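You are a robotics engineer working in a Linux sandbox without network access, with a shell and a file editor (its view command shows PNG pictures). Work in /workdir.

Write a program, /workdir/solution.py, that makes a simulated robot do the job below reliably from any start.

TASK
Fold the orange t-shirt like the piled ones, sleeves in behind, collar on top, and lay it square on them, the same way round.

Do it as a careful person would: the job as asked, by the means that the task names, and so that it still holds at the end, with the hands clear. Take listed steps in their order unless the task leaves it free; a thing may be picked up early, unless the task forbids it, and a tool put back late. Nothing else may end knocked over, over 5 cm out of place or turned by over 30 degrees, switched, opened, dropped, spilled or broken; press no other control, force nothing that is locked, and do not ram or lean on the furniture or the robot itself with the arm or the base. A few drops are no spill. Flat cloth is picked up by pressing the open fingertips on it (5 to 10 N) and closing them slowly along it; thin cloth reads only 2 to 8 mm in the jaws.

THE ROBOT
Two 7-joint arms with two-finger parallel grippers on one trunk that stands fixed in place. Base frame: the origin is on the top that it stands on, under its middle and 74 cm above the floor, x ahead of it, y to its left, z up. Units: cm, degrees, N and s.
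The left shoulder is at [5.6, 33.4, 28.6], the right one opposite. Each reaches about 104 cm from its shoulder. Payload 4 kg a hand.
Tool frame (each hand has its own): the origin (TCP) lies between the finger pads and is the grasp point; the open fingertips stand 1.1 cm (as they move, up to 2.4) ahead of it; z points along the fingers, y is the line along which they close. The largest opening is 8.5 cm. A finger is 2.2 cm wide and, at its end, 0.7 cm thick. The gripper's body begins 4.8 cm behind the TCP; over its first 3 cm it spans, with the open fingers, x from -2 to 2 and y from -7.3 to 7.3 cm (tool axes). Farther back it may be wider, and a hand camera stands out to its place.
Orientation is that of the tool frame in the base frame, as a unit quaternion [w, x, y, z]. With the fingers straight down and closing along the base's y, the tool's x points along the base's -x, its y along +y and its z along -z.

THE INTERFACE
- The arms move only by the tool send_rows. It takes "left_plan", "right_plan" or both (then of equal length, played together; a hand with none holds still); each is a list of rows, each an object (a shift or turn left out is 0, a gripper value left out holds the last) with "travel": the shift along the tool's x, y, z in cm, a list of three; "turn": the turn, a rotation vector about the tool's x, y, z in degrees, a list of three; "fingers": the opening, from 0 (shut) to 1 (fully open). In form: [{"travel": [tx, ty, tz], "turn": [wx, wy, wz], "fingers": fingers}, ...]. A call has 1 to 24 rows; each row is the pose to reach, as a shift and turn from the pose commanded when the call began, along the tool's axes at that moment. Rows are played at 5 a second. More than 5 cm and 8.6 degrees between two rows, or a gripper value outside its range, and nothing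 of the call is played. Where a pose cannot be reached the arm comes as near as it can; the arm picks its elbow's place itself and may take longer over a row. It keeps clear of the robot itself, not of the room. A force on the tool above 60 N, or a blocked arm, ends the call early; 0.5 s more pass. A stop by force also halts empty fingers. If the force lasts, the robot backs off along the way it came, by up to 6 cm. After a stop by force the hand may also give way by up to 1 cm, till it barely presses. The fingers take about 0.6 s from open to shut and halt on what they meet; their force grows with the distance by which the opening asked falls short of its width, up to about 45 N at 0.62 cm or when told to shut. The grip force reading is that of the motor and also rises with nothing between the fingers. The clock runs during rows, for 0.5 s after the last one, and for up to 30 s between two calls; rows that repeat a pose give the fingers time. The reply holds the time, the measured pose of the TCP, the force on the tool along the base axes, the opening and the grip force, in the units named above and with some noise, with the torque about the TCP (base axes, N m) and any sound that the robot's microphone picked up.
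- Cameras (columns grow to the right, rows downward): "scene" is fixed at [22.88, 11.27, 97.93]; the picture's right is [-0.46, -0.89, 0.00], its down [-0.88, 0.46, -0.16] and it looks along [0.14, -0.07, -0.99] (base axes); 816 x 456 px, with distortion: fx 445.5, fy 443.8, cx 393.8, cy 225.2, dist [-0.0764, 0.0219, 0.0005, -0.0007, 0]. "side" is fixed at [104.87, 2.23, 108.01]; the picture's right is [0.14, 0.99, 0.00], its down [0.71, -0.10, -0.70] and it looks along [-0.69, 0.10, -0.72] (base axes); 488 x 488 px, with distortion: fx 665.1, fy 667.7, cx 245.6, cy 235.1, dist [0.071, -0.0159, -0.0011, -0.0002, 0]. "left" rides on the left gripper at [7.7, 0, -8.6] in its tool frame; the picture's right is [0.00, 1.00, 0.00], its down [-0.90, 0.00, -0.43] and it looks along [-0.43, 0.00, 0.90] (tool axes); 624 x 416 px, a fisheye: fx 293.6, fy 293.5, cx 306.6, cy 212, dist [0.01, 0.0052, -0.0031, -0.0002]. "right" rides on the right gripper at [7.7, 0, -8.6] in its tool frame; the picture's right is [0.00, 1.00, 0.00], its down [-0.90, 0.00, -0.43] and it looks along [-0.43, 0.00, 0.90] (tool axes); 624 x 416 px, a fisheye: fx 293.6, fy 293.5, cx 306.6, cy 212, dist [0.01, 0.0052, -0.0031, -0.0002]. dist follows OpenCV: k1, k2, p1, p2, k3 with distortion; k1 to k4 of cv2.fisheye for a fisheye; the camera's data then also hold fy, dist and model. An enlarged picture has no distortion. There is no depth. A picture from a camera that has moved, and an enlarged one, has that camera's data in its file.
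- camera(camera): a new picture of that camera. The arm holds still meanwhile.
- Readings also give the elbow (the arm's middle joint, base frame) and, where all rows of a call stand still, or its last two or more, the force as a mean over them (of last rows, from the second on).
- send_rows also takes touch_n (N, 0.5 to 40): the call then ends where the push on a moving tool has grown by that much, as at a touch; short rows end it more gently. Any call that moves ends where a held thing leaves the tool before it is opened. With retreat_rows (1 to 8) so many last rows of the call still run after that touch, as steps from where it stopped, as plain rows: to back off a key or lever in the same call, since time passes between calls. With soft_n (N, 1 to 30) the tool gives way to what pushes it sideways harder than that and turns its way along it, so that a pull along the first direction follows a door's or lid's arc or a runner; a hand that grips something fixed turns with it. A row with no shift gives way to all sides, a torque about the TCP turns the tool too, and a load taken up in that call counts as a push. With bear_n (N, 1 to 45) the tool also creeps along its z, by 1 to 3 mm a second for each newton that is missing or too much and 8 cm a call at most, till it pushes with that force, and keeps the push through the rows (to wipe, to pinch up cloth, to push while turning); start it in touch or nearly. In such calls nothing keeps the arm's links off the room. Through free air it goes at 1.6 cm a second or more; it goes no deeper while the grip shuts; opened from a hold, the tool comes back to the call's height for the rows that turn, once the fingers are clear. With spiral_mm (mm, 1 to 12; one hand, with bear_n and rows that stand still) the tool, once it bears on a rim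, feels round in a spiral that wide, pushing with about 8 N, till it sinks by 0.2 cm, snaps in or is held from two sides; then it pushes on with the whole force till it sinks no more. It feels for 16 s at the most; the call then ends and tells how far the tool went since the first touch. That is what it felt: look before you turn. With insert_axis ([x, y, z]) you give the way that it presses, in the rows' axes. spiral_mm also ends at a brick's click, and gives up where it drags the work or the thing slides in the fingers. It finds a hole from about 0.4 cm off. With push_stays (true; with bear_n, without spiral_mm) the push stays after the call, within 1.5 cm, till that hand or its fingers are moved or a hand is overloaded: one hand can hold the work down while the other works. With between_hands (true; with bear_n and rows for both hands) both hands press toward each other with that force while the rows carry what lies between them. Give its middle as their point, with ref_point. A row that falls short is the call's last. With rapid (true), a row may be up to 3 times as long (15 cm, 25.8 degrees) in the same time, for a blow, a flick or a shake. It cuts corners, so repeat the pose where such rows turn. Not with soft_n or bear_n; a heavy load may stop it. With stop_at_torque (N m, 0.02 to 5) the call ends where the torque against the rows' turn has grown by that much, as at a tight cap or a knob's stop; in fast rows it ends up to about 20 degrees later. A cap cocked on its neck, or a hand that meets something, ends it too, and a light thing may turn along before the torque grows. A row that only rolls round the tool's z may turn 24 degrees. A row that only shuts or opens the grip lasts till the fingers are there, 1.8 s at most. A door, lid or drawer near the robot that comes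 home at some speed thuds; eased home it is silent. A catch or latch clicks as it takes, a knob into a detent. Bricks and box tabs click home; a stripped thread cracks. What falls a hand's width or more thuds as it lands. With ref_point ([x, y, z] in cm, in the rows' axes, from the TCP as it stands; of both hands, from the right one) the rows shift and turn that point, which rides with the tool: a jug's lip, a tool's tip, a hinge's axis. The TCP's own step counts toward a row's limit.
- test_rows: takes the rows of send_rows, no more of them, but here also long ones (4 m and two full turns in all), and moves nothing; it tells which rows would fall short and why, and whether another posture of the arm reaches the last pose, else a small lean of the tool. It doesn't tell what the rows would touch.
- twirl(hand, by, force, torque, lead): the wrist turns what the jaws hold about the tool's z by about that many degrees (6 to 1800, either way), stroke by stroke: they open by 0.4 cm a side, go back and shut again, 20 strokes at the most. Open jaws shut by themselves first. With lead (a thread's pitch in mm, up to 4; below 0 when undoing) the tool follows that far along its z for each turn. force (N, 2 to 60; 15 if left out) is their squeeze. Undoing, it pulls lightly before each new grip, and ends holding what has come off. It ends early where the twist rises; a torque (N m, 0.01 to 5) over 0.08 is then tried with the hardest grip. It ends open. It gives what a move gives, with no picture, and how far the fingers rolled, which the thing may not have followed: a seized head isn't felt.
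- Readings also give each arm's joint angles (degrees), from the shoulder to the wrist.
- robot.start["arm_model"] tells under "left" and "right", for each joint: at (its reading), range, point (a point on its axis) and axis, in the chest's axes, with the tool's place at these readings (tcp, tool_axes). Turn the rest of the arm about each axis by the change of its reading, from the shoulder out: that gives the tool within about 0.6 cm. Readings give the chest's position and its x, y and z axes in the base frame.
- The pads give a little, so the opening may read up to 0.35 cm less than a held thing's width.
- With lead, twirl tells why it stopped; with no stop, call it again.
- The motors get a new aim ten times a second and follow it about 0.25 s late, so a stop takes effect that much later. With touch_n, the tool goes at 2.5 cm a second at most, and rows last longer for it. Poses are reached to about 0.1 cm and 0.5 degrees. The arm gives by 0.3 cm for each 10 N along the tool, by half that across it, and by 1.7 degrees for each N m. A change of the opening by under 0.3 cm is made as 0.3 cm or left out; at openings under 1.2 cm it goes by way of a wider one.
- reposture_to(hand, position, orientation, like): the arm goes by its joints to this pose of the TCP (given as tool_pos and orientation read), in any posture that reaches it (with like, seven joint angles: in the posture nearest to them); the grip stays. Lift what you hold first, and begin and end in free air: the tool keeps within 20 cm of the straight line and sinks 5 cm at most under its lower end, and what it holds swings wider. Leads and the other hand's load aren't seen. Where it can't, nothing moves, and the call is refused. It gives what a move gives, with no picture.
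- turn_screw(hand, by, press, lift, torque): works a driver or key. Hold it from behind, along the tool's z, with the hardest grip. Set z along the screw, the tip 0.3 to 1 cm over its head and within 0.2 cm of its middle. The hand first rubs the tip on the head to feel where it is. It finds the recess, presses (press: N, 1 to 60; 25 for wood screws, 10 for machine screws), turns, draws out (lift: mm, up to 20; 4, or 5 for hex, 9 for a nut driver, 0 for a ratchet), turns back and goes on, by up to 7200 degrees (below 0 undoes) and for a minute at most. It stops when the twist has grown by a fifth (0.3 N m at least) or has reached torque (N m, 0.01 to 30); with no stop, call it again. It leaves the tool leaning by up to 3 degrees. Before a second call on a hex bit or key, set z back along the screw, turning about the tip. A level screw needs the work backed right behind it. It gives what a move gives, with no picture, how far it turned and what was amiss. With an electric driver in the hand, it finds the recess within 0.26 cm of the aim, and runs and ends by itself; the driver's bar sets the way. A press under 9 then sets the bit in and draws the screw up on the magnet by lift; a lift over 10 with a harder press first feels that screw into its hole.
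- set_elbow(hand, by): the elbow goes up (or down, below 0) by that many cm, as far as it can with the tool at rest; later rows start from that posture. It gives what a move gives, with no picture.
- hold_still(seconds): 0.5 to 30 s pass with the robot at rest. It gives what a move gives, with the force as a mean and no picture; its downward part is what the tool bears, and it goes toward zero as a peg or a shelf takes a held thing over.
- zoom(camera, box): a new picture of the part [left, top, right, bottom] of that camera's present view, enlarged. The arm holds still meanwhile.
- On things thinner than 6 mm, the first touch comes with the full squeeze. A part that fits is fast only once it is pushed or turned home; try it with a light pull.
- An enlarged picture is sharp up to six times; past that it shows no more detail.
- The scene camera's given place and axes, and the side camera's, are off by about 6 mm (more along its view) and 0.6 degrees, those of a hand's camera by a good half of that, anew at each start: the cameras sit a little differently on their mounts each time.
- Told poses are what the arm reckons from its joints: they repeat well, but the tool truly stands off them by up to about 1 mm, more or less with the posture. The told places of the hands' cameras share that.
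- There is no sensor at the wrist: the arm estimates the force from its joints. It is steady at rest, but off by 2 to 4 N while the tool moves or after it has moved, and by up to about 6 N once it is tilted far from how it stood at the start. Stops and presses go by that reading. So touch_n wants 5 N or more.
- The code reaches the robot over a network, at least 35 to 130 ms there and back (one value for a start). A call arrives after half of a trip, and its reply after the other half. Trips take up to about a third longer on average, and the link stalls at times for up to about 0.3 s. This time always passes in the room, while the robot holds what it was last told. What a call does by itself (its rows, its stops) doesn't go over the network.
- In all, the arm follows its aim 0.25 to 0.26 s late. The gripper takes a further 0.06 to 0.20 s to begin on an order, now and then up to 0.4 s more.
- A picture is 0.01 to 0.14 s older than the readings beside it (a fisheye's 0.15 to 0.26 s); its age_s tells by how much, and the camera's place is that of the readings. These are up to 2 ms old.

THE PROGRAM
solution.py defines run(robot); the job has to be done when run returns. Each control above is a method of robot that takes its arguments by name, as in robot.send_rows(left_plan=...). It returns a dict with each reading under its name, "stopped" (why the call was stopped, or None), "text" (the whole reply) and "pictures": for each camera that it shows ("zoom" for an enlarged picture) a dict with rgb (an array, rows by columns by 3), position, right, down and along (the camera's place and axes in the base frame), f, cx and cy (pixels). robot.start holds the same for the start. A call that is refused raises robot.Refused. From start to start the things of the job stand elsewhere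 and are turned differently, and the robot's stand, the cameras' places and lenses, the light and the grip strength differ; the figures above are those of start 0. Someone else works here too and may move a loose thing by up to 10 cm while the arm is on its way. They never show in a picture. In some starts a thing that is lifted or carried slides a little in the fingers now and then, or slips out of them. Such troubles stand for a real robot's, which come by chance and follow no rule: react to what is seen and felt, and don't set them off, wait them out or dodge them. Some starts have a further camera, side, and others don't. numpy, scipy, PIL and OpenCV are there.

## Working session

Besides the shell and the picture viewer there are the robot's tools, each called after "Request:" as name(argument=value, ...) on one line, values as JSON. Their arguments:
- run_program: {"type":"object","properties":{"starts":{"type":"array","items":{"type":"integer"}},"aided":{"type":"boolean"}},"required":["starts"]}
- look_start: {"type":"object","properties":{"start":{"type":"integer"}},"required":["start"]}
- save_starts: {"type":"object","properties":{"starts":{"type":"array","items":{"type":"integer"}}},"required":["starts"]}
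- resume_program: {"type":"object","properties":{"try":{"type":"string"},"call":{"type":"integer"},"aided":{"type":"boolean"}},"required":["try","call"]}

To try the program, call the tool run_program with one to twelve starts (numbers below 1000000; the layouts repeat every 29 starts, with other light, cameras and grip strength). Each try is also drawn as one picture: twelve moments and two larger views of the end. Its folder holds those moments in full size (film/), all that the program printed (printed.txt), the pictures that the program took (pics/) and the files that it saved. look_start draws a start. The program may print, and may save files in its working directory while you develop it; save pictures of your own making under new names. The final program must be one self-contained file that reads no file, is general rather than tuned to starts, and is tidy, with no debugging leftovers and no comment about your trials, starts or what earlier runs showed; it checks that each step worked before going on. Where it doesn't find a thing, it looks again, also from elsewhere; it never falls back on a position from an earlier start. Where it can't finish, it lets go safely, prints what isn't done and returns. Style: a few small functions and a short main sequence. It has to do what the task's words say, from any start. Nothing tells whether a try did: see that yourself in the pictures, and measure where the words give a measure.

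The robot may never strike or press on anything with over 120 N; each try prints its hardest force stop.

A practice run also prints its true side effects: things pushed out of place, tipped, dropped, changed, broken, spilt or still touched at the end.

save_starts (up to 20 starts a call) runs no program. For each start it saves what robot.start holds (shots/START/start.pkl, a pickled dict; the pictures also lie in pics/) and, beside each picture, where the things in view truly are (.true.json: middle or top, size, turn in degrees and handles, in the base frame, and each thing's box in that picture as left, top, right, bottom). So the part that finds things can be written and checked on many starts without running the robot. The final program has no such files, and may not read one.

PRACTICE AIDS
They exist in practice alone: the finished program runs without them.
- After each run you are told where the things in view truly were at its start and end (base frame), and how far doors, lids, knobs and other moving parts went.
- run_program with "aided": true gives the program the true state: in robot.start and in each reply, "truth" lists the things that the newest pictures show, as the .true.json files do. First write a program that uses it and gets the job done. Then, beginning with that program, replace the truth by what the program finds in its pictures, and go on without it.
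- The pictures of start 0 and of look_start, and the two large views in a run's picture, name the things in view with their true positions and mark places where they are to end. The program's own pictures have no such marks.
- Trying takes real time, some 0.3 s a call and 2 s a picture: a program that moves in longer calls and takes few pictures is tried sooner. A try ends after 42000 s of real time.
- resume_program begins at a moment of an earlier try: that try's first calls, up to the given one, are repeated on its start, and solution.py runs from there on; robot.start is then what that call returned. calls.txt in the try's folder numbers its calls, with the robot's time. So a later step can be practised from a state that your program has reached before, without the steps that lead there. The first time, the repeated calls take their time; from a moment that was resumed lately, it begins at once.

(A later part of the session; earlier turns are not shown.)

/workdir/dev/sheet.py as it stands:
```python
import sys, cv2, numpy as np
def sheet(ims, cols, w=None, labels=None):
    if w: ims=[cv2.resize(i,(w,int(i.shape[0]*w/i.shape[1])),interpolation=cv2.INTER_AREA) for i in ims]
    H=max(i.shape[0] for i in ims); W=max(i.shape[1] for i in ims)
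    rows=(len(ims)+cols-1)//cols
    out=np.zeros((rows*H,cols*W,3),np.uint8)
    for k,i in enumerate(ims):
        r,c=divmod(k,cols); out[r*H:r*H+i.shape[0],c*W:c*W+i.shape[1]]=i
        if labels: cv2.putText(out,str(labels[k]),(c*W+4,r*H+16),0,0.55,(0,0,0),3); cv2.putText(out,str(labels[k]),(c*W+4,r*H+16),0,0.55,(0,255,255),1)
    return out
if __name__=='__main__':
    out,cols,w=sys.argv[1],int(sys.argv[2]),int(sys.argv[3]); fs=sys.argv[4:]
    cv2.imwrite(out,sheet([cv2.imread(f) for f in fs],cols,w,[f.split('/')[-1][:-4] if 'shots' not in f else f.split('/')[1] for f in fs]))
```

View /workdir/tmp/a.png

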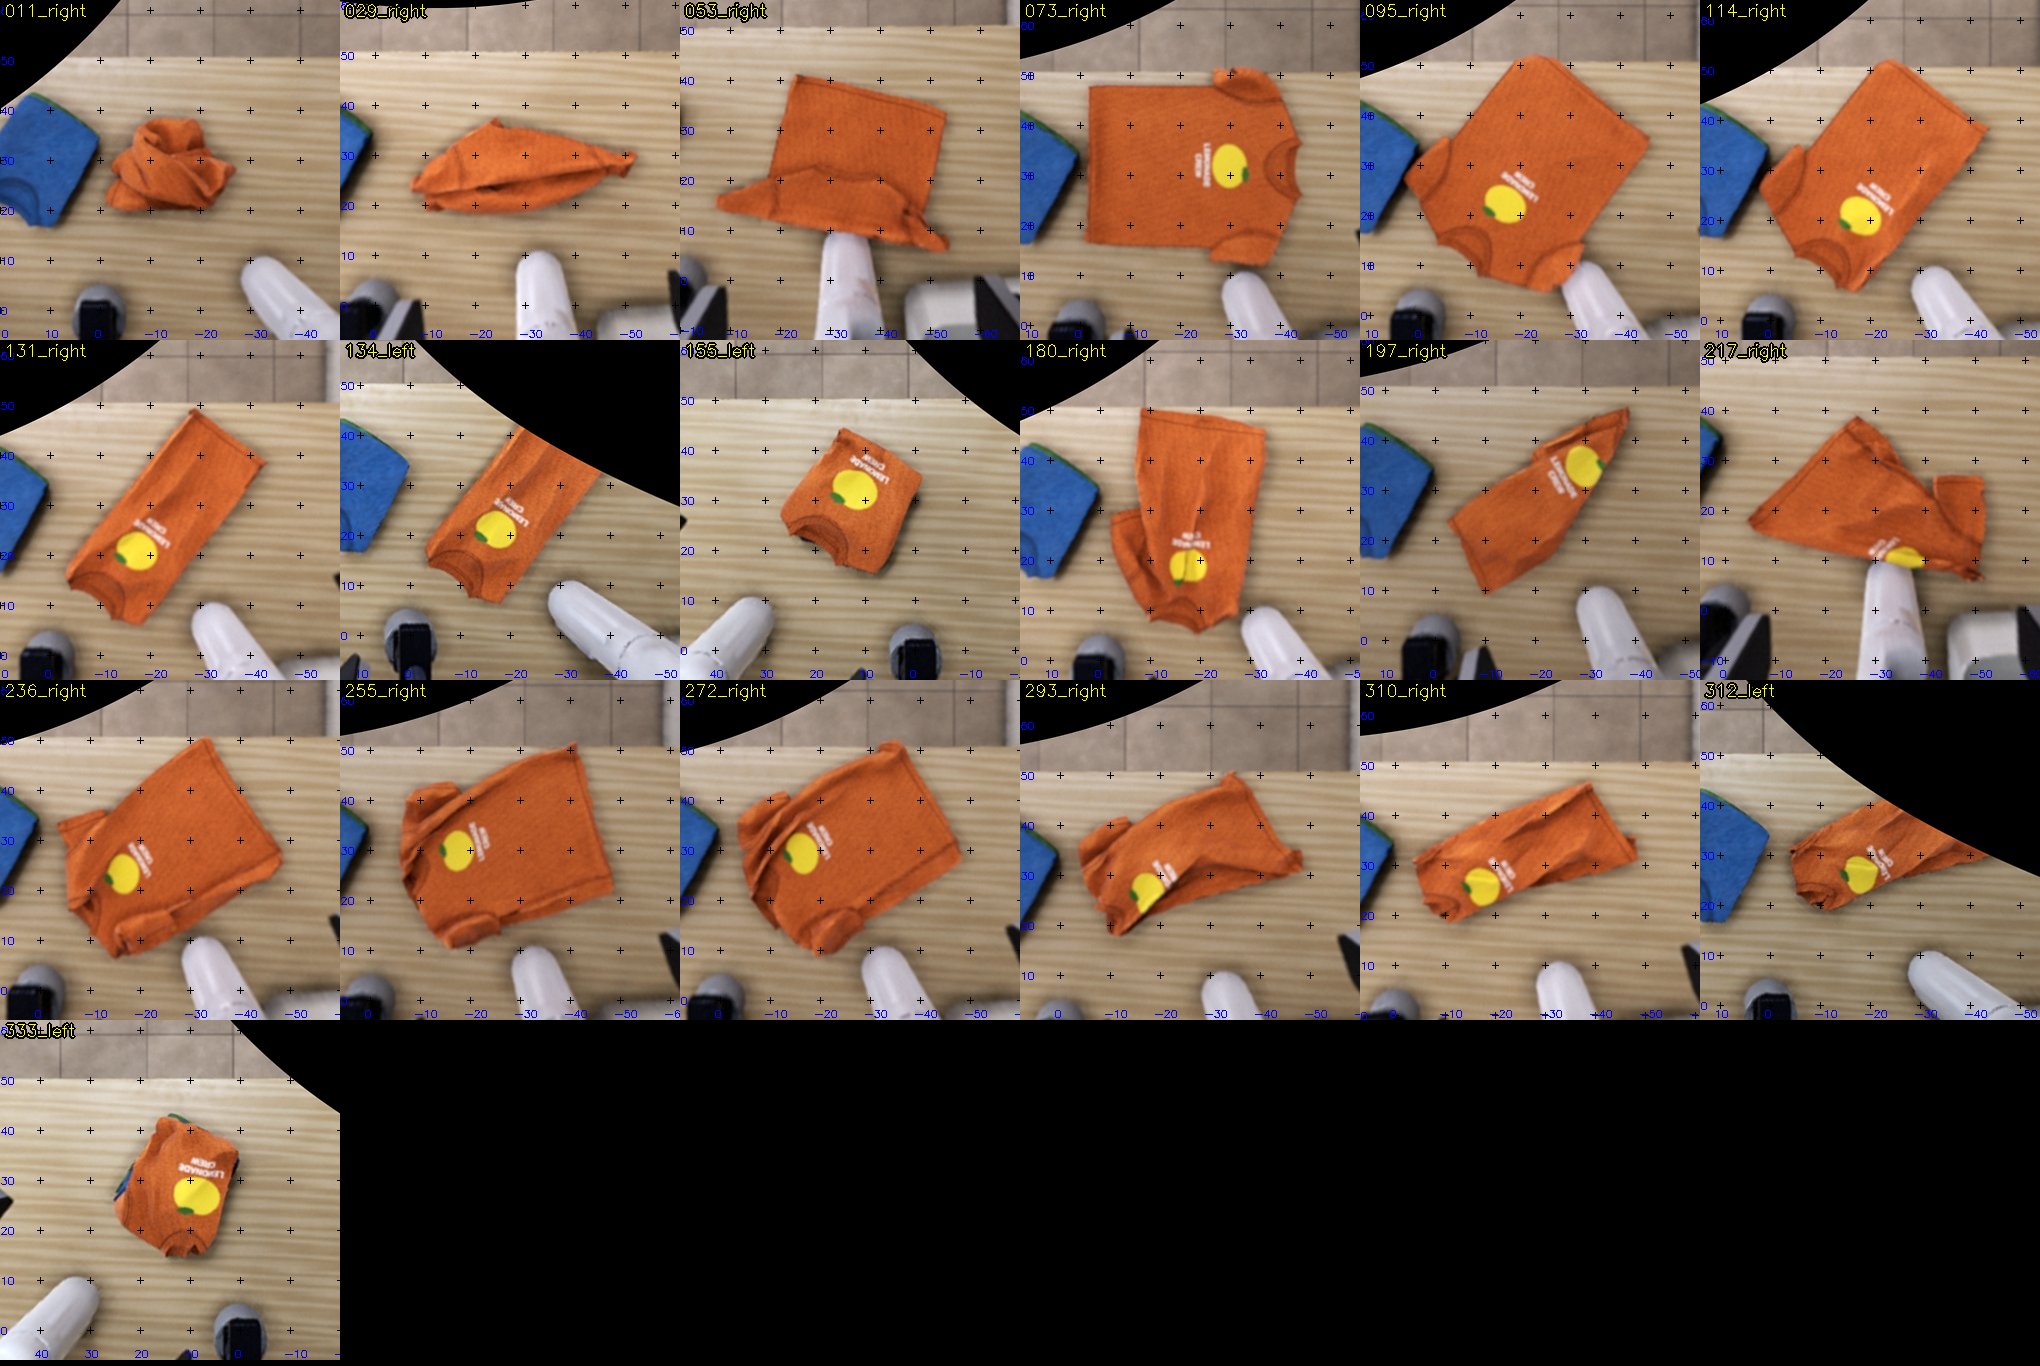

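```bash
cd /workdir; cat tmp/i3.py; cat dev/mock.py | head -150; cat dev/harness.py | head -120
```

```text
"""best folding sites with their piling postures and the cost of laying by the hem"""
import sys; sys.path.insert(0,'/workdir/dev'); sys.path.insert(0,'/workdir/tmp')
from n1 import *
def job(i):
    sc=scene(i); T,c=sc.folding; out='%d %s pile %s %.0f'%(i,STAND[i],np.round(sc.pile.frame.origin),S.bearing(sc.pile.frame.ahead))
    sites=S.Frame(T.world(S.BY_HEM.along),-T.ahead); stops=S.laying_stops(39.2,3,5)
    car=np.minimum(*[S.carrying_cost(sc,sites,stops,l) for l in (13j,-13j)]); ly=S.lying_cost(sc,T)
    for j in np.argsort(c+0.3*car)[:N]:
        f=S.Frame(T.origin[j,0],T.ahead[j,0]); p,w=S.plan_piling(sc.pile.frame,S.Frame(f.world(S.WAIST),f.ahead))
        ln=[(w[h][:,4]+1j*w[h][:,5])/sc.pile.frame.ahead for h in S.HANDS]
        out+='\n   waist %s %4.0f: fold %3.0f (pile %2.0f lie %2.0f) carry %3.0f | roll %3.0f %3.0f pitch'%(np.round(f.world(S.WAIST)),S.bearing(f.ahead),c[j],p,ly[j],car[j],ln[0][-1].imag,ln[1][-1].imag)+''.join(' %3.0f/%3.0f'%(a.real,b.real) for a,b in zip(ln[0][4:],ln[1][4:]))
    return out
N=int(sys.argv[1])
if __name__=='__main__':
    with Pool(2) as p:
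        for o in p.imap(job,[int(a) for a in sys.argv[2:]] or range(29)): print(o,flush=True)
"""Runs the built program on the local cloth world."""
import os; os.environ['OMP_NUM_THREADS']='1'; os.environ['OPENBLAS_NUM_THREADS']='1'
import sys,pickle,json,time,types,numpy as np,cv2
sys.path.insert(0,'/workdir/dev'); cv2.setNumThreads(1)
from scipy.spatial.transform import Rotation as Rot
from multiprocessing import Pool
import cam,build,bench
from bench import Bench,P,CL,HANDS,xy,heading
from sheet import sheet
from ik import Arm
STAND={**{i:'A' for i in (0,1,3,7,8,10,11,13,14,16,17,19,24,28)},**{i:'B' for i in (2,4,5,6,15,18,20,21,22,23,25,26,27)},9:'C',12:'C'}
def load(*extra):
    S=types.ModuleType('S'); exec(compile(build.build(*extra),'solution.py','exec'),S.__dict__); return S
def heap(k,seed):
    f='/workdir/tmp/heap_%s_%d.pkl'%(''.join(c for c in str(k) if c.isalnum()),seed)
    if not os.path.exists(f):
        b=Bench(**k); b.posts=[]; b.c.flat(0,1,True); rng=np.random.default_rng(seed); g=-15+20.5j
        b.pinch({'left':P(g,0,rng.uniform(-40,40))}); y=b.p['left'][3]; j=lambda:complex(*rng.normal(size=2))*4
        b.go({'left':P(np.array([g-8j,-15,-15+j(),-15+j(),-15+j(),-15,-15+16j]),[30,58,45,33,22,14,1.5],y+np.array([0,1,2,3,3,3,3])*rng.uniform(-40,40))})
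        b.go({'left':b.p['left']+P(0,np.array([0,10]),0)},3); b.wait(1); pickle.dump(b.c.x.copy(),open(f,'wb'))
    return pickle.load(open(f,'rb'))
def rect(S,top):
    ring=S.outline(top); ring=ring[(ring.real>S.MAP.real.min()+1)&(np.abs(ring.imag)<88)&(ring.real<98)]; best=None
    for a in heading(np.arange(-45,45,.5)):
        q=xy(S.MAP[::2,::2][top[::2,::2]]/a); lo,hi=q.min(0),q.max(0); r=xy(ring/a); e=np.minimum(np.abs(r-lo),np.abs(r-hi)).min(1).mean()
        if best is None or e<best[0]: best=e,complex(*(lo+hi)/2)*a,a,*(hi-lo)/2
    return best[1:]
class Out(BaseException): pass
class Mock:
    class Refused(Exception): pass
    def __init__(s,S,i,k,layers,begin):
        s.S=S; s.start=pickle.load(open(f'/workdir/shots/{i%29}/start.pkl','rb')); s.st={a:v for a,v in s.start.items() if a!='pictures'}
        tr=json.load(open(f'/workdir/shots/{i%29}/pics/000_scene.true.json'))['things']; b=[t for t in tr if 'blue' in t['name']][0]
        s.top,s.foreign=pickle.load(open('/workdir/tmp/tables.pkl','rb'))[STAND[i%29]]; S.find_table=lambda p:(s.top,s.foreign); S.from_above=s.above
        s.w=w=Bench(layers=layers,**k); w.pile=(complex(*b['centre'][:2]),heading(b['yaw']+90)); s.pile=S.Frame(*w.pile); w.top=rect(S,s.top); w.wall=73 if STAND[i%29]=='C' else None
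        s.stand=STAND[i%29]; s.wa=np.degrees(np.angle(w.top[1]))%90+90
        o=tr[0]; ctr=complex(*o['centre'][:2]); tip=complex(*o['own_corners'][3][:2]); c=w.c
        c.x[:]=heap(k,i%4); z=c.x[:,0]+1j*c.x[:,1]; z-=z.mean(); s1=complex(*w.at(-15+22j)[:2])-complex(*c.x[:,:2].mean(0)); c.x[:,:2]=xy((z-s1)*S.unit(tip-ctr)/S.unit(s1)+tip+2*S.unit(tip-ctr))
        if begin=='flat':
            sc=S.Scene([]); sc.place_pile(S.Box(s.pile,22,18)); T=sc.folding[0]; j=sc.folding[1].argmin(); c.flat(T.origin[j,0],T.ahead[j,0],True)
        c.x[:,2]+=4.2*np.array([w.ground(p)>0 for p in c.x]); w.wait(1)
        s.arm={h:Arm(m) for h,m in s.start['arm_model'].items()}; s.q={h:np.radians(s.st[h+'_joint angles']) for h in HANDS}
        s.film=[]; s.worst={}; s.cpu=0; s.notes=[]; s.n=0; s.clock=time.process_time()
    def R(s,h): return Rot.from_quat(np.roll(s.st[h+'_orientation'],-1))
    def begin(s):
        d=time.process_time()-s.clock; s.cpu+=d; s.w.wait(min(d,2)); s.st['stopped']=None; s.n+=1
        if s.w.t>s.TMAX: raise Out()
    def end(s,**k):
        for h,H in s.w.h.items():
            s.st[h+'_tool_pos']=list(H.goal[:,3]); s.st[h+'_orientation']=list(np.roll(Rot.from_matrix(H.goal[:,:3]).as_quat(),1)); s.st[h+'_grip_width']=min(.05+.3*H.layers,1) if H.grab else H.w
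        for h in HANDS: s.st[h+'_joint angles']=list(np.degrees(s.q[h]))
        s.st['time_s']=s.w.t; s.clock=time.process_time(); return dict(s.st,text='',**k)
    def reposture_to(s,hand,position,orientation,like=None):
        s.begin(); s.w.h[hand].set(np.array(position),Rot.from_quat(np.roll(orientation,-1))); s.w.t+=4; q=np.radians(like); R=Rot.from_quat(np.roll(orientation,-1)).as_matrix()
        if s.n>3: s.notes.append('~%s%s%d'%(hand[0],s.where()[-3][:4],np.degrees(s.q[hand][2])))
        q=min((q+np.eye(7)[6]*a for a in np.arange(-2.8,2.9,.4)),key=lambda q:np.linalg.norm(s.arm[hand].fk(q)[1]-R))
        for _ in range(40): q=s.arm[hand].step(q,np.array(position),R,bias=lambda q,a:-.3*np.eye(7)[2]*q[2])
        s.q[hand]=q; return s.end()
    def hold_still(s,seconds): s.begin(); s.w.wait(seconds); return s.end()
    def audit(s,goal):
        S=s.S; B={}; st=dict(s.st)
        for h,(p,R,_) in goal.items(): st[h+'_tool_pos']=p; st[h+'_orientation']=np.roll(R.as_quat(),1)
        for h in S.HANDS:
            r=S.Rig.__new__(S.Rig); r.state=st; r.yaw={h:S.bearing(complex(*(st[h+'_tool_pos']-r.tool(h)[1].apply([0,0,31]))[:2])-S.BASE[h])}; Q=r.pose(h); k,B[h]=S.posture(h,Q); s.note('strain',k[0],(h,Q.round()))
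            if s.w.wall: s.note('wall',B[h][0,:10,0].max()+3,h)
        s.note('clash',-S.gaps(B['left'],B['right'])[0,0],'')
    def audit2(s):
        B={}
        for h in HANDS:
            p,R,_,J=s.arm[h].fk(s.q[h]); hb=s.S.HAND_BALLS; L=np.array([a+t*(J[3]-a) for a in (J[5],J[1]) for t in (.25,.5,.75,1)])
            B[h]=np.r_[np.c_[p+2.4*R[:,2]+hb[:,:3]@R.T,hb[:,3]],np.c_[L,np.full(8,5.2)]][None]
            z=B[h][0,:,0]+1j*B[h][0,:,1]
            if s.stand=='A': s.note('back',((z-(6+33j))/heading(s.wa)).real.max()+5.2,h[0])
            s.note('post',-s.S.gaps(B[h][:,:13],s.S.FIXED_BALLS[None])[0,0],h[0])
        s.note('meet',-s.S.gaps(B['left'],B['right'])[0,0],'')
    def where(s):
        f=sys._getframe(1); st=[]
        while f:
            if f.f_code.co_filename=='solution.py' and f.f_code.co_name not in ('call','move','run','lay_flat','picture'): st.append(f.f_code.co_name[:6])
            f=f.f_back
        return st[::-1]
    def note(s,k,v,what):
        if v<={'strain':8,'wall':70,'clash':-1,'elbow':80,'limit':-.5,'back':19,'meet':-1.5,'post':0}[k]: return
        k=k[0]+':'+'/'.join(s.where()[-3:])
        if v>s.worst.get(k,(-99,))[0]: s.worst[k]=(round(float(v)),s.n,what if isinstance(what,str) else what[0][0]+str(what[1].astype(int).tolist()).replace(' ',''))
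    def send_rows(s,left_plan=None,right_plan=None,touch_n=None,bear_n=None,**k):
        s.begin(); plans={h:p for h,p in (('left',left_plan),('right',right_plan)) if p}; json.dumps(plans)
        if all('travel' not in r for p in plans.values() for r in p): return s.end()
        assert len({len(p) for p in plans.values()})==1 and all(len(p)<=24 for p in plans.values())
        base={h:(np.array(s.st[h+'_tool_pos']),s.R(h)) for h in plans}; last=dict(base); R_=[]
        for rows in zip(*plans.values()):
            goal={}
            for h,r in zip(plans,rows):
                p0,R0=base[h]; p=p0+R0.apply(r['travel']); R=R0*Rot.from_rotvec(r['turn'],degrees=True); a,Ra=last[h]; last[h]=p,R
                assert np.linalg.norm(p-a)<=5 and np.degrees((Ra.inv()*R).magnitude())<=8.6,(p-a,np.degrees((Ra.inv()*R).magnitude())); assert 0<=r.get('fingers',0)<=1
                goal[h]=(p,R,r['fingers']*8.5 if 'fingers' in r else None)
            R_.append(goal); touch_n or s.audit(goal)
            for h,(p,R,_) in goal.items():
                q=s.q[h]=s.arm[h].step(s.q[h],p,R.as_matrix(),n=3); s.note('elbow',abs(np.degrees(q[2])),h[0]); m=np.degrees(np.maximum(q-s.arm[h].hi,s.arm[h].lo-q)); s.note('limit',m.max(),h[0]+str(m.argmax()+1))
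            touch_n or s.audit2()
        if getattr(s.S,'SLIP',None) and s.op==s.S.SLIP[0] and s.w.h[s.S.SLIP[1]].grab and s.st[s.S.SLIP[1]+'_tool_pos'][2]>s.S.SLIP[2]: s.w.h[s.S.SLIP[1]].grab=None; s.w.h[s.S.SLIP[1]].w=0; s.S.SLIP=None; R_=R_[:1]
        had={h for h,H in s.w.h.items() if H.grab}
        if s.w.play(R_,bool(touch_n)): s.st['stopped']='touch'
        for h,H in s.w.h.items():
            if H.grab and h not in had: s.notes.append('%s@%s'%(h[0],str(np.unique(np.round(H.grab[4]/5)*5)[:3]).replace(' ','').replace('.','')))
        return s.end()
    def camera(s,camera):
        s.begin()
        if camera in ('scene','side'): return s.end(pictures={})
        R=s.R(camera); pic={k:v for k,v in s.start['pictures'][camera].items() if k!='rgb'}
        pic.update(position=np.array(s.st[camera+'_tool_pos'])+R.apply([7.7,0,-8.6]),right=R.apply([0,1,0]),down=R.apply([-.902,0,-.431]),along=R.apply([-.431,0,.902]),x=s.w.c.x.copy())
        if pic['position'][2]>35 and (not s.film or np.abs(s.lastx-pic['x']).max()>1.5): s.shot(); s.lastx=pic['x']
        s.end(); return dict(pictures={camera:pic},text='',stopped=None)
    def shot(s):
        pic=dict(position=np.array([30,0,3000.]),x=s.w.c.x); im=s.above(pic,0,False)[...,::-1]
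        o=(s.w.c.x.max(0)+s.w.c.x.min(0))/2; r,c=int(np.clip((o[0]+20)*4,140,340)),int(np.clip((o[1]+90)*4,140,580))
        s.film.append((im[r-140:r+140,c-140:c+140][::-1,::-1].copy(),'%d %s'%(s.n,s.op+('x%d'%s.w.c.crossings())*bool(s.w.c.crossings()))))
    op=''
    def above(s,pic,height,clip=True):
        S=s.S; im=np.where(s.top[...,None],np.uint8([190,165,120]),np.uint8([150,135,115])); C=pic['position']; c=s.w.c
        def px(Q): q=C+(Q-C)*((C[2]-height)/np.maximum(C[2]-Q[...,2:],1)); return (q[...,1::-1]-[-90,-20])*4
        shape=s.pile.world(np.array([-11.2-9.2j,-11.2+9.2j,9.5+9.2j,11.2+5.3j,9.3+2j,9.3-2j,11.2-5.3j,9.5-9.2j])); cv2.fillPoly(im,[np.rint(4*px(np.c_[xy(shape),np.full(8,3.)])).astype(np.int32)],(50,100,170),shift=2)
        x=pic['x']; m,uv,n,front,pos=c.draw(np.c_[px(x),x[:,2]],480,720,x); col=c.colours(uv,n,front,pos); ok=(pos[:,2]>-1)|~s.top[m]; col=np.where(ok[:,None],col,im[m]); im[m]=col
        Z=np.zeros(m.shape,np.float32); Z[m]=pos[:,2]; ao=np.clip(cv2.dilate(Z,np.ones((3,3)))-Z,0,1.2)*m; im=im*(1-.4*ao/1.2)[...,None]
        if clip:
            p=cam.project(pic,np.dstack([S.MAP.real,S.MAP.imag,np.full(S.MAP.shape,height)])[::2,::2]); ok=(p[...,0]>0)&(p[...,0]<624)&(p[...,1]>0)&(p[...,1]<416)&~((p[...,1]>290)&(np.abs(p[...,0]-307)<190))
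            im=im*ok.repeat(2,0).repeat(2,1)[...,None]
        return im.astype(np.uint8)
    def score(s):
        b=s.w; uv,n,front,pos=b.heights(); q=(pos[:,0]+1j*pos[:,1]-b.pile[0])/b.pile[1]
        e=np.array([q.real.max()-11.45,-q.real.min()-11.45,q.imag.max()-9.45,-q.imag.min()-9.45]); top=front&(uv.real>-27)&(np.abs(uv.imag)<12)
        if top.sum()<10: return 'BAD none'
        lo,hi=np.percentile(q.imag[top],[1,99]); st=max(lo-q.imag.min(),q.imag.max()-hi); neck=(complex(*b.at(-1.7)[:2])-b.pile[0])/b.pile[1]
        ok=np.abs(e).max()<2.5 and abs(np.ptp(q.real)-22.9)<2.5 and abs(np.ptp(q.imag)-18.9)<2.5 and st<1.6 and abs(neck.imag)<2.5 and top.mean()>.85
        return '%s z%.1f L%.1f W%.1f s%.1f e%s top%.2f'%('GOOD' if ok else 'BAD',pos[:,2].max()-4.2,np.ptp(q.real),np.ptp(q.imag),st,str(e.round(1).tolist()).replace(' ',''),top.mean())
def trial(i,kw):
    kw=dict(kw); V=kw.pop('V',0); k=CL[kw.pop('cloth',i%len(CL))]; layers=kw.pop('layers','all'); begin=kw.pop('begin',''); Mock.TMAX=kw.pop('TMAX',450); extra=kw.pop('extra',())
    S=load(*extra); S.__dict__.update(kw); m=Mock(S,i,k,layers,begin); t=time.time()
    S.print=lambda *a,**k:print(*a,**k) if k else m.notes.append('<'+' '.join(map(str,a))+'>')
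    bc=S.broad_corner
    def bc2(scene,shirt):
        if m.n>20: return bc(scene,shirt)
        p=complex(*m.w.at(-15+22j)[:2]); return S.outermost(scene,shirt,lambda r:-np.abs(r-p))
    S.broad_corner=bc2; pinch=S.pinch; init=S.Rig.__init__
    def init2(r,robot): init(r,robot); m.rig=r
    S.Rig.__init__=init2
    def pinch2(rig,scene,ways,*a,**k):
        m.op=sys._getframe(1).f_code.co_name[:6]; m.w.layers=layers if m.op=='pile_u' else 'top'; m.w.c.p['ghost']=m.op!='pile_u'; m.notes.append('|%s %.0f/%.0f'%(m.op,m.cost,sum(S.posture(h,w)[0].sum() for h,w in ways.items()))); return pinch(rig,scene,ways,*a,**k)
    S.pinch=pinch2; ch=S.cheapest
    def ch2(r):
import time as _time, sys as _sys
_LOG = open('log.txt', 'w'); _T0 = _time.time(); _N = [0]
def log(*a): _LOG.write(' '.join(map(str, a)) + '\n'); _LOG.flush()
def _r(v, n=1): return str(np.round(np.asarray(v, float), n).tolist()).replace(' ', '').replace('.0,', ',').replace('.0]', ']')
def _c(z): return '(%.1f,%.1f)' % (np.real(z), np.imag(z))
def _where():
    f = _sys._getframe(2); st = []
    while f:
        if f.f_globals is globals() and not f.f_code.co_name.startswith(('_', '<')) and f.f_code.co_name not in ('call', 'move', 'run', 'picture'): st.append(f.f_code.co_name)
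        f = f.f_back
    return '/'.join(st[::-1][-3:])
class _Out(BaseException): pass
_call = Rig.call
def _logged(self, control, **k):
    if _time.time() - _T0 > WALL and not self.holding: raise _Out()
    r = _call(self, control, **k); _N[0] += 1
    head = '%d t%.1f w%d %s %s' % (_N[0], self.state['time_s'], _time.time() - _T0, _where(), k.get('camera', ''))
    if control == 'camera':
        for t in r.get('truth') or []:
            if 'own_corners' in t: head += ' TRUTH own %s neck %s open %s top %s' % (_r(t['own_corners']), _r(t['neck']), t['lies_open'], t['top_z'])
    else:
        for h in HANDS:
            if h + '_plan' in k or k.get('hand') == h: head += ' | %s %s F%s w%s ff%.0f q%s' % (h[0], _r(self.pose(h)), _r(r[h + '_force'], 0), r[h + '_grip_width'], r[h + '_finger_force'], _r(r[h + '_joint angles'], 0))
        odd = [l for l in r['text'].split('\n') if l and not l.startswith(('left_', 'right_', 'chest', 'time', 'truth')) and 'joints allow' not in l]
        if r['stopped'] or odd: head += ' !! %s %s' % (str(r['stopped'])[:110].replace('the force on the tool changed by as much as was asked; the commanded pose now', 'TOUCH'), str(odd)[:200] if not r['stopped'] else '')
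    log(head); return r
Rig.call = _logged
def _spy(name, after):
    f = globals()[name]
    def _g(*a, **k):
        r = f(*a, **k); after(r, *a, **k); return r
    globals()[name] = _g
def _shots(r, rig, *a, **k):
    for c in ('scene', 'side'):
        if c in rig.robot.start['pictures']: rig.call('camera', camera=c)
_spy('carry', _shots)
_spy('match', lambda r, m, e, *a, **k: log('   match n%d %.2f at %s %.0f area %d' % (sum(map(len, e)), r[0], _c(r[1].origin), bearing(r[1].ahead), area(m))))
_spy('folding_sites', lambda r, *a: log('   folding min %.1f' % r[1].min()))
_spy('plan_piling', lambda r, *a: 'folding_sites' in _where() or log('   piling %.1f' % r[0]))
_spy('ready_to_fold', lambda r, sc, v, f, n: log('   ready', r, n, area(v.printed), sleeves_aside(sc, v.shirt, f), '%.1f' % tucking_cost(sc, f)))
_spy('choose_site', lambda r, *a: log('   site %.1f %s %.0f' % (r[0], _c(r[1].origin), bearing(r[1].ahead))))
_spy('find_pile', lambda r, *a: log('   pile', r[1], '%s %.1f %.1f x %.1f' % (_c(r[0].frame.origin), bearing(r[0].frame.ahead), r[0].length, r[0].width)))
_spy('flaws_of', lambda r, *a: log('   flaws', {k.split()[-1] if k.startswith('it is') else k.split()[1]: round(float(x), 2) for k, x in r.items()}))
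_spy('box_round', lambda r, *a: log('   box %s %.1f %.1f x %.1f' % (_c(r.frame.origin), bearing(r.frame.ahead), r.length, r.width)))
_pile_up = pile_up
WAISTS = []
def pile_up(rig, *a):
    v = WAISTS.pop(0) if WAISTS else {}; old = {k: globals()[k] for k in v}; globals().update(v); log('   WAIST', v)
    try: _pile_up(rig, *a)
    finally: globals().update(old)
    _shots(None, rig); log('   ALL', rig.call('camera', camera='scene').get('truth'))
_inspect = inspect
FORCE = 0
def inspect(*a):
    global FORCE
    view, flaw, gravity = _inspect(*a); FORCE -= 1
    return view, flaw, (gravity if FORCE < 0 else 2)
_spy('free_edge', lambda r, *a: log('   free_edge %s %.0f' % (_c(r.origin), bearing(r.ahead))))
_spy('is_safe', lambda r, *a: r or log('   PRINT unsafe'))
_print = print
def print(*a, **k):
    _print(*a, **k)
    if not k: log('   PRINT', *a)
_run = run
def run(robot):
    v = VARIANTS.get((*robot.start['left_tool_pos'], *robot.start['right_tool_pos']), {}); globals().update(v); log(v)
    try: _run(robot)
    except _Out: print('wall')
    except Exception:
        import traceback; log(traceback.format_exc()); print('EXC')
WALL = 6000
VARIANTS = {}
```

```bash
cd /workdir; grep -l "other arm\|on the robot\|itself" runs/0[12]*/log.txt; grep -h "other arm" runs/024_start577/calls.txt | head -3 | cut -c1-500; grep -c . runs/024_start577/printed.txt; tail -20 runs/024_start577/printed.txt | cut -c1-300; nproc
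```

```text
runs/013_start9/log.txt
runs/014_start18/log.txt
runs/015_start25/log.txt
runs/018_start15/log.txt
runs/021_start437/log.txt
runs/023_start545/log.txt
runs/023_start548/log.txt
runs/024_start577/log.txt
2
Folding again: its collar is off the middle
The shirt lies folded on the pile.
2
```

```bash
cd /workdir; grep -n "other arm\|on the robot\|itself" runs/0[12]*/log.txt | cut -c1-520; cat tmp/n1.py; time python3 tmp/i3.py 5 26 23 15 2 4 5 6 18 20 21 22 25 27
```

```text
runs/013_start9/log.txt:126:96 t230.4 w4309 lay_flat/spread/carry  | l [32,21.9,11.7,52.3,-9.7,-13.5] F[0,-1,-1] w0.36 ff12 q[-122,-48,-92,124,127,-83,-175] | r [26.3,-4.2,14.7,52.1,-1.9,-2.6] F[0,-1,-2] w0.2 ff9 q[-78,-39,-102,111,-40,69,44] !! None ['left hand out of reach, approached as far as the arm can: row 3 (row 3: the arm would meet the other arm; short by 0.9 cm and 0.0 degrees)', "left joints allow a turn about the tool's z of: [360.0, 
runs/013_start9/log.txt:127:97 t232.0 w4355 put_down/glide  | l [31.7,25,13.7,52.3,-7.2,-10.2] F[1,1,-1] w0.36 ff12 q[-120,-45,-86,124,132,-81,-174] | r [26.3,-3.8,14.9,52.2,-2.1,-2.3] F[-1,-0,-0] w0.2 ff8 q[-78,-39,-102,110,-40,69,44] !! None ['right hand out of reach, approached as far as the arm can: row 1 (row 1: the arm would meet the other arm; short by 2.9 cm and 1.0 degrees)', "left joints allow a turn about the tool's z of: [360.0,
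runs/013_start9/log.txt:128:98 t234.2 w4392 put_down/let_go/glide  | l [31.7,25,16,52.3,-7.1,-10.1] F[0,-1,-2] w2.56 ff0 q[-118,-45,-81,122,134,-86,-175] | r [26.3,-3.8,19.4,52.2,-1.9,-2.2] F[1,-1,-1] w2.48 ff0 q[-77,-31,-104,106,-31,72,35] !! None ['left hand out of reach, approached as far as the arm can: row 4 (row 4: the arm would meet the other arm; short by 2.2 cm and 0.0 degrees)', "left joints allow a turn about the tool's z of: [360.0, 
runs/013_start9/log.txt:146:110 t259.7 w4755 lay_flat/spread/carry  | l [33.7,23.7,15.3,57,-11.7,-19] F[-0,-1,-4] w0.4 ff10 q[-131,-47,-91,117,130,-94,-176] | r [30.1,-2.8,17.5,56.7,-0.5,-1.5] F[1,-2,-1] w0.16 ff41 q[-83,-36,-105,104,-36,70,46] !! None ['left hand out of reach, approached as far as the arm can: row 4 (row 4: the arm would meet the other arm; short by 1.3 cm and 0.0 degrees)', 'right hand out of reach, approached as far as the arm ca
runs/013_start9/log.txt:147:111 t261.2 w4790 put_down/glide  | l [34.6,27.4,16.9,57,-7.8,-12.9] F[-1,-0,-4] w0.4 ff10 q[-128,-46,-85,116,133,-91,-176] | r [30.1,-2.7,17.6,56.7,-0.5,-1.5] F[-1,-1,-1] w0.16 ff41 q[-83,-36,-105,104,-36,71,45] !! None ['right hand out of reach, approached as far as the arm can: row 1 (row 1: the arm would meet the other arm; short by 3.5 cm and 0.0 degrees)', "left joints allow a turn about the tool's z of: [360.0,
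runs/013_start9/log.txt:148:112 t263.0 w4826 put_down/let_go/glide  | l [34.5,27.4,19.4,57,-7.7,-12.8] F[0,-1,-2] w2.48 ff0 q[-127,-46,-80,114,134,-96,-175] | r [30.1,-2.7,19,56.7,-0.5,-1.5] F[0,-0,-0] w2.44 ff0 q[-83,-35,-104,102,-35,72,44] !! None ['left hand out of reach, approached as far as the arm can: row 4 (row 4: the arm would meet the other arm; short by 2.0 cm and 0.0 degrees)', 'right hand out of reach, approached as far as the arm ca
runs/014_start18/log.txt:101:75 t168.0 w3162 fold_over/pinch/travel  | l [21.2,11.6,17.1,-16.5,-7.3,2.6] F[-0,1,0] w3.48 ff0 q[65,8,17,122,-7,57,-27] | r [43,-0,15,-16.4,0.8,0.8] F[2,-1,-3] w3.52 ff0 q[26,34,-25,89,16,60,-71] !! None ['left hand out of reach, approached as far as the arm can: row 11 (row 11: the arm would meet the other arm; short by 3.2 cm and 2.0 degrees)', "left joints allow a turn about the tool's z of: [210.0
runs/015_start25/log.txt:129:103 t177.6 w2815 pile_up/hang/carry  | l [20.5,10.3,31.2,-73.5,-6.9,-3.5] F[2,-3,-1] w0.46 ff42 q[-46,13,-106,104,5,80,12] | r [17.6,19.5,31.5,108.5,8.5,10.7] F[0,2,-1] w0.46 ff41 q[49,32,-58,74,38,80,3] !! None ['right hand out of reach, approached as far as the arm can: row 18 (row 18: the arm would meet the other arm; short by 0.7 cm and 3.0 degrees)']
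runs/018_start15/log.txt:60:43 t91.9 w1178 spread/pinch/travel  | l [13.1,-38.6,16.6,-111.9,-30.2,-27.2] F[3,1,-2] w3.0 ff0 q[54,55,-31,62,-16,52,51] | r [36.1,-50.9,14.9,-3.8,-2.7,0.2] F[-1,1,-0] w2.97 ff0 q[-32,18,-2,113,2,52,24] !! None ['left hand out of reach, approached as far as the arm can: row 11 (row 11: the arm would meet the other arm; short by 4.2 cm and 7.0 degrees)']
runs/018_start15/log.txt:88:63 t132.8 w1637 look_for_shirt/look_at/travel  | l [11.9,-43.3,23.5,-124.3,-48.5,-39.8] F[14,-13,-5] w8.15 ff0 q[44,69,-58,54,-10,51,66] | r [36.5,-44,28.3,-1.6,3.1,-2.1] F[-1,-0,-2] w8.51 ff0 q[-49,1,-31,106,2,70,16] !! None ['left hand out of reach, approached as far as the arm can: row 2 (row 2: the arm would meet the other arm; short by 2.7 cm and 5.0 degrees)', 'the right upper arm leant on something, up to 17 N']
runs/021_start437/log.txt:96:64 t141.6 w2108 pinch/hover_over/travel  | l [10.7,-21.8,12.6,-62.3,5.3,-11] F[-0,-0,1] w3.04 ff0 q[70,37,-29,92,31,48,-50] | r [22.8,-45.6,12.4,-62.3,-7.7,13.8] F[0,0,0] w2.96 ff0 q[-21,15,28,129,-12,54,-5] !! None ['left hand out of reach, approached as far as the arm can: row 19 (row 19: the arm would meet the other arm; short by 0.5 cm and 1.0 degrees)']
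runs/023_start545/log.txt:270:200 t377.3 w7795 spread/hang/carry  | l [23.1,-15.9,41.5,-104.1,-11.3,-36.5] F[-0,1,-0] w0.31 ff8 q[9,14,-55,85,-18,60,49] | r [-1.6,-27.7,40.6,-4.6,-35.2,-0.1] F[1,-1,1] w0.39 ff7 q[-100,-52,-21,113,21,118,93] !! None ['right hand out of reach, approached as far as the arm can: row 3 (row 3: the arm would meet the other arm; short by 2.5 cm and 0.0 degrees)', 'stops so far: 1']
runs/023_start548/log.txt:349:263 t483.6 w8618 pile_up/pinch/press_and_close  | l [31.9,-23.6,2,21.1,11.2,0.7] F[-1,-1,-0] w6.05 ff0 q[59,58,-26,69,40,59,-116] !! stopped in row 1 (left hand): the force on the tool changed by as much as was asked (hand on the other arm); t 
runs/023_start548/log.txt:350:264 t485.2 w8657 pile_up/pinch/press_and_close  | r [38.8,-22.3,0.4,18.7,-19.2,-5] F[1,-3,1] w6.05 ff0 q[10,45,-11,104,8,52,-6] !! stopped in row 1 (right hand): the force on the tool changed by as much as was asked (hand on the other arm);  
runs/024_start577/log.txt:141:103 t190.8 w3800 pile_up/pinch/press_and_close  | r [36.7,-27,0.8,0.2,-20,-0] F[0,-3,4] w6.01 ff0 q[12,42,6,111,-8,48,-0] !! stopped in row 1 (right hand): the force on the tool changed by as much as was asked (hand on the other arm);  
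runs/024_start577/log.txt:315:235 t431.9 w6988 pile_up/pinch/press_and_close  | l [27.6,-25.8,1.9,17.9,1.2,-1.7] F[-1,-1,0] w6.01 ff0 q[72,56,5,66,-5,56,-85] !! stopped in row 1 (left hand): the force on the tool changed by as much as was asked (hand on the other arm); t 
runs/024_start577/log.txt:320:240 t441.8 w7339 pile_up/pinch/press_and_close  | l [28.7,-26.2,0.4,15.3,2.1,0] F[-1,-2,0] w6.03 ff0 q[57,63,-30,61,33,63,-104] !! stopped in row 1 (left hand): the force on the tool changed by as much as was asked (hand on the other arm); t 
import sys,pickle,json; sys.path.insert(0,'/workdir/dev')
import mock,numpy as np,cv2
from mock import STAND
from sheet import sheet
from multiprocessing import Pool
S=mock.load(); T=pickle.load(open('/workdir/tmp/tables.pkl','rb'))
def scene(i):
    tr=json.load(open(f'/workdir/shots/{i}/pics/000_scene.true.json'))['things']; b=[t for t in tr if 'blue' in t['name']][0]
    S.find_table=lambda p:T[STAND[i]]; sc=S.Scene([]); sc.place_pile(S.Box(S.Frame(complex(*b['centre'][:2]),S.heading(b['yaw']+90)),21.7,17.8)); sc.heap=complex(*tr[0]['centre'][:2]); return sc
def px(z): return np.rint(S.xy(np.asarray(z)-S.MAP_CORNER)[...,::-1]*4).astype(np.int32)
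OUT=np.array([5.35j,-4.2+14j,-12.7+24.3j,-18.6+20.3j,-17.4+15.3j,-41.5+15.3j]); OUT=np.r_[OUT,np.conj(OUT[::-1]),-1.7]
def base(sc):
    im=np.where((sc.edge>0)[...,None],np.uint8([170,200,220]),np.uint8([120,120,120])); im[sc.clear<0]=(170,100,50); im=im.copy()
    p=sc.pile.frame; cv2.line(im,px(p.origin),px(p.world(10)),(255,255,255),2); cv2.circle(im,px(sc.heap),40,(0,100,255),1); return im
def fin(im): return im[:400,80:700][::-1,::-1].copy()
def job(i):
    sc=scene(i); im=base(sc); F,c=sc.folding
    for k,col in zip(np.argsort(c)[:3],((0,0,255),(0,160,0),(255,0,255))):
        f=S.Frame(F.origin[k,0],F.ahead[k,0]); cv2.polylines(im,[px(f.world(OUT))],True,col,2)
    return fin(im),'%d %s'%(i,np.sort(c)[:3].round())
if __name__=='__main__':
    ids=[int(a) for a in sys.argv[1:]]
    with Pool(2) as p: R=p.map(job,ids)
    cv2.imwrite('/workdir/tmp/a.png',sheet([r[0] for r in R],4,440,[r[1] for r in R]))
26 B pile (24+6j) 154
   waist (31-25j)  -80: fold  53 (pile 51 lie  1) carry  32 | roll   6 -26 pitch  24/ 48  24/ 48  12/ 48   0/ 36
   waist (34-25j)  160: fold  49 (pile 21 lie 18) carry  51 | roll  46   4 pitch   0/ 12  12/ 12  12/ 12   0/  0
   waist (33-31j) -110: fold  55 (pile 45 lie  6) carry  37 | roll  16 -26 pitch  24/ 48  24/ 48  12/ 48   0/ 36
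   waist (33-30j)  -90: fold  53 (pile 50 lie  1) carry  53 | roll   6 -26 pitch  24/ 48  24/ 48  12/ 48   0/ 36
   waist (30-25j)  -90: fold  61 (pile 51 lie  8) carry  35 | roll   6 -26 pitch  24/ 48  24/ 48  12/ 48   0/ 36
23 B pile (23+12j) 151
   waist (31-20j)  160: fold  37 (pile 21 lie 13) carry  39 | roll  46   4 pitch  -0/ 12  12/ 12  12/ 12  -0/ -0
   waist (34-25j)  160: fold  40 (pile 21 lie  9) carry  51 | roll  46   4 pitch  -0/ 12  12/ 12  12/ 12  -0/ -0
   waist (33-15j)  180: fold  42 (pile 18 lie 18) carry  49 | roll  46   4 pitch  -0/  0  12/  0  12/ -0  -0/ -0
   waist (30-25j)  140: fold  51 (pile 37 lie 13) carry  35 | roll  46   4 pitch  -0/ 12  12/ 12  12/ 12  -0/ -0
   waist (32-30j)  130: fold  48 (pile 30 lie 11) carry  47 | roll  46   4 pitch  -0/ 12  12/ 12  12/ 12  -0/ -0
15 B pile (30+12j) 149
   waist (32-16j)  170: fold  30 (pile 18 lie  9) carry  38 | roll  46   4 pitch  -0/ -0  -0/ -0  -0/ -0  -0/ -0
   waist (33-18j)  180: fold  27 (pile 19 lie  1) carry  55 | roll  46   4 pitch  -0/ -0  -0/ -0  -0/ -0  -0/ -0
   waist (30-22j)  140: fold  40 (pile 29 lie 10) carry  30 | roll  46   4 pitch  -0/ 12  -0/ 12  -0/ 12  -0/ -0
   waist (32-24j)  150: fold  39 (pile 22 lie 12) carry  38 | roll  46   4 pitch  -0/ 12  -0/ 12  -0/ 12  -0/ -0
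   waist (32-27j)  130: fold  40 (pile 27 lie  9) carry  39 | roll  46   4 pitch  -0/ 12  -0/ 12  -0/ 12  -0/ -0
2 B pile (25+12j) -166
   waist (35-20j)  -90: fold  18 (pile 16 lie  1) carry  18 | roll   6 -36 pitch  36/ 12  36/ 12  24/ 12  12/  0
   waist (34-23j) -100: fold  18 (pile 15 lie  1) carry  26 | roll   6 -36 pitch  36/ 12  36/ 12  24/ 12  12/  0
   waist (33-24j) -110: fold  26 (pile 13 lie  6) carry  22 | roll  26 -26 pitch  48/ 12  48/ 12  36/ 12  24/  0
   waist (33-29j) -110: fold  27 (pile 18 lie  5) carry  32 | roll  16 -26 pitch  36/ 12  36/ 12  24/ 12  12/  0
   waist (36-18j)  -80: fold  31 (pile 23 lie  6) carry  23 | roll  16 -26 pitch  48/ 12  36/ 12  24/ 12  12/ 12
4 B pile (29+9j) 167
   waist (34-23j) -100: fold  19 (pile 15 lie  1) carry  26 | roll  16 -26 pitch  24/ 48  24/ 48  12/ 36  12/ 24
   waist (35-22j)  -90: fold  24 (pile 21 lie  2) carry  25 | roll  16 -26 pitch  24/ 48  24/ 48  12/ 36  12/ 24
   waist (33-24j) -110: fold  26 (pile 12 lie  6) carry  23 | roll  16 -36 pitch  24/ 36  24/ 48  12/ 36  12/ 12
   waist (33-29j) -110: fold  26 (pile 16 lie  5) carry  32 | roll  36 -26 pitch  12/ 48  12/ 48  12/ 36  12/ 24
   waist (34-28j) -100: fold  27 (pile 22 lie  2) carry  36 | roll  16 -26 pitch  24/ 48  24/ 48  12/ 36  12/ 24
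5 B pile (34+26j) -172
   waist (34-8j) -100: fold  13 (pile 11 lie  0) carry   6 | roll  16 -36 pitch  24/ 24  24/ 24  12/ 12  12/ 12
   waist (35-10j)  -90: fold  13 (pile 11 lie  1) carry   7 | roll  16 -36 pitch  24/ 24  24/ 24  12/ 12  12/ 12
   waist (33-0j)  180: fold  14 (pile  8 lie  3) carry  12 | roll   6 -36 pitch  24/ 12  24/ 12  12/ 12  -0/ 12
   waist (33-15j)  -90: fold  13 (pile 11 lie  0) carry  12 | roll  16 -36 pitch  24/ 24  24/ 24  12/ 12  12/ 12
   waist (35-5j)  -90: fold  16 (pile 14 lie  1) carry   6 | roll   6 -36 pitch  24/ 24  24/ 24  12/ 12  12/ -0
6 B pile (32+20j) -161
   waist (33-17j)  -90: fold  17 (pile 15 lie  0) carry  14 | roll   6 -36 pitch  36/ 12  36/ 12  24/ 12  12/ -0
   waist (31-13j)  -80: fold  20 (pile 19 lie  0) carry  11 | roll   6 -36 pitch  36/ 12  36/ 12  24/ 12  12/ -0
   waist (34-23j) -100: fold  20 (pile 17 lie  1) carry  26 | roll   6 -36 pitch  36/ 12  36/ 12  24/ 12  12/ -0
   waist (33-8j)  180: fold  21 (pile 10 lie  6) carry  25 | roll  36  -6 pitch  24/ 12  36/ 12  24/ 12  12/ 12
   waist (31-18j) -100: fold  23 (pile 14 lie  2) carry  17 | roll   6 -36 pitch  36/ 12  36/ 12  24/ 12  12/ -0
18 B pile (30+19j) 178
   waist (35-12j)  -90: fold  13 (pile 11 lie  1) carry   9 | roll  16 -36 pitch  24/ 36  24/ 36  12/ 24  12/ 12
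   waist (34-13j) -100: fold  17 (pile 12 lie  1) carry  11 | roll  16 -36 pitch  24/ 36  24/ 36  12/ 24  12/ 12
   waist (33-17j)  -90: fold  17 (pile 15 lie  0) carry  14 | roll  16 -26 pitch  24/ 36  24/ 36  12/ 24  12/ 12
   waist (31-18j) -100: fold  20 (pile 11 lie  2) carry  17 | roll  16 -36 pitch  24/ 36  24/ 36  12/ 24  12/ 12
   waist (34-23j) -100: fold  18 (pile 15 lie  1) carry  26 | roll  16 -26 pitch  24/ 36  24/ 36  12/ 24  12/ 12
20 B pile (31+23j) 177
   waist (33-10j)  -90: fold  17 (pile 15 lie  0) carry  10 | roll  16 -36 pitch  24/ 36  24/ 48  12/ 36  12/ 24
   waist (33-15j)  -90: fold  18 (pile 15 lie  0) carry  12 | roll  16 -36 pitch  24/ 36  24/ 48  12/ 36  12/ 24
   waist (31-12j)  100: fold  20 (pile 18 lie  0) carry   8 | roll  46   4 pitch  24/  0  12/  0  12/  0   0/  0
   waist (31-10j) -100: fold  20 (pile 15 lie  0) carry   8 | roll  16 -36 pitch  24/ 36  24/ 48  12/ 36  12/ 24
   waist (34-10j)  -80: fold  20 (pile 18 lie  1) carry   9 | roll  16 -36 pitch  24/ 36  24/ 48  12/ 36  12/ 24
21 B pile (25+6j) 180
   waist (34-25j) -100: fold  20 (pile 16 lie  2) carry  31 | roll  16 -26 pitch  36/ 24  36/ 24  24/ 12  12/ 12
   waist (33-29j) -110: fold  24 (pile 14 lie  5) carry  32 | roll  36 -16 pitch  36/ 36  36/ 36  24/ 24  24/ 12
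   waist (35-25j)  -90: fold  28 (pile 26 lie  2) carry  33 | roll   6 -36 pitch  24/ 24  24/ 24  12/ 24  -0/ 12
   waist (31-30j) -120: fold  35 (pile 12 lie 13) carry  31 | roll  26 -26 pitch  36/ 24  36/ 24  24/ 12  12/ 12
   waist (34-35j) -120: fold  32 (pile 16 lie  8) carry  47 | roll  16 -26 pitch  36/ 24  36/ 24  24/ 12  12/ 12
22 B pile (23+13j) -147
   waist (34-23j) -100: fold  22 (pile 19 lie  1) carry  26 | roll   6 -36 pitch  48/  0  48/  0  48/ -0  24/  0
   waist (35-22j)  -90: fold  27 (pile 25 lie  1) carry  25 | roll   6 -36 pitch  48/ 12  48/ 12  48/ 12  24/  0
   waist (36-18j) -100: fold  27 (pile 19 lie  6) carry  27 | roll   6 -36 pitch  48/  0  48/  0  48/ -0  24/  0
   waist (35-19j) -110: fold  30 (pile 19 lie  5) carry  20 | roll   6 -36 pitch  48/  0  48/  0  48/ -0  24/  0
   waist (33-24j) -110: fold  32 (pile 19 lie  6) carry  22 | roll   6 -36 pitch  48/  0  48/  0  48/ -0  24/  0
25 B pile (30+23j) 180
   waist (33-10j)  -90: fold  15 (pile 13 lie  0) carry  10 | roll  16 -36 pitch  24/ 36  24/ 36  12/ 24  12/ 12
   waist (33-15j)  -90: fold  16 (pile 13 lie  0) carry  12 | roll  16 -36 pitch  24/ 36  24/ 36  12/ 24  12/ 12
   waist (31-10j) -100: fold  19 (pile 13 lie  0) carry   8 | roll  16 -36 pitch  24/ 36  24/ 36  12/ 24  12/ 12
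   waist (34-10j)  -80: fold  18 (pile 16 lie  1) carry   9 | roll  16 -36 pitch  24/ 36  24/ 36  12/ 24  12/ 12
   waist (31-12j)  100: fold  20 (pile 19 lie  0) carry   8 | roll  46   4 pitch  24/  0  24/  0  12/  0  -0/  0
27 B pile (23+13j) -159
   waist (35-20j)  -90: fold  20 (pile 18 lie  1) carry  18 | roll   6 -36 pitch  48/ 12  48/ 12  36/ 12  24/ -0
   waist (34-23j) -100: fold  21 (pile 17 lie  1) carry  26 | roll   6 -36 pitch  48/ 12  48/ 12  36/ 12  24/ -0
   waist (34-18j) -100: fold  26 (pile 19 lie  3) carry  28 | roll   6 -36 pitch  48/ 12  48/ 12  36/ 12  24/ -0
   waist (33-24j) -110: fold  30 (pile 16 lie  6) carry  22 | roll  16 -36 pitch  48/ 12  48/ 12  36/ 12  24/ -0
   waist (33-19j) -110: fold  33 (pile 18 lie  5) carry  22 | roll   6 -46 pitch  48/ 12  48/ 12  36/ 12  24/ -0
real	0m36.934s
user	1m7.519s
sys	0m0.279s
```

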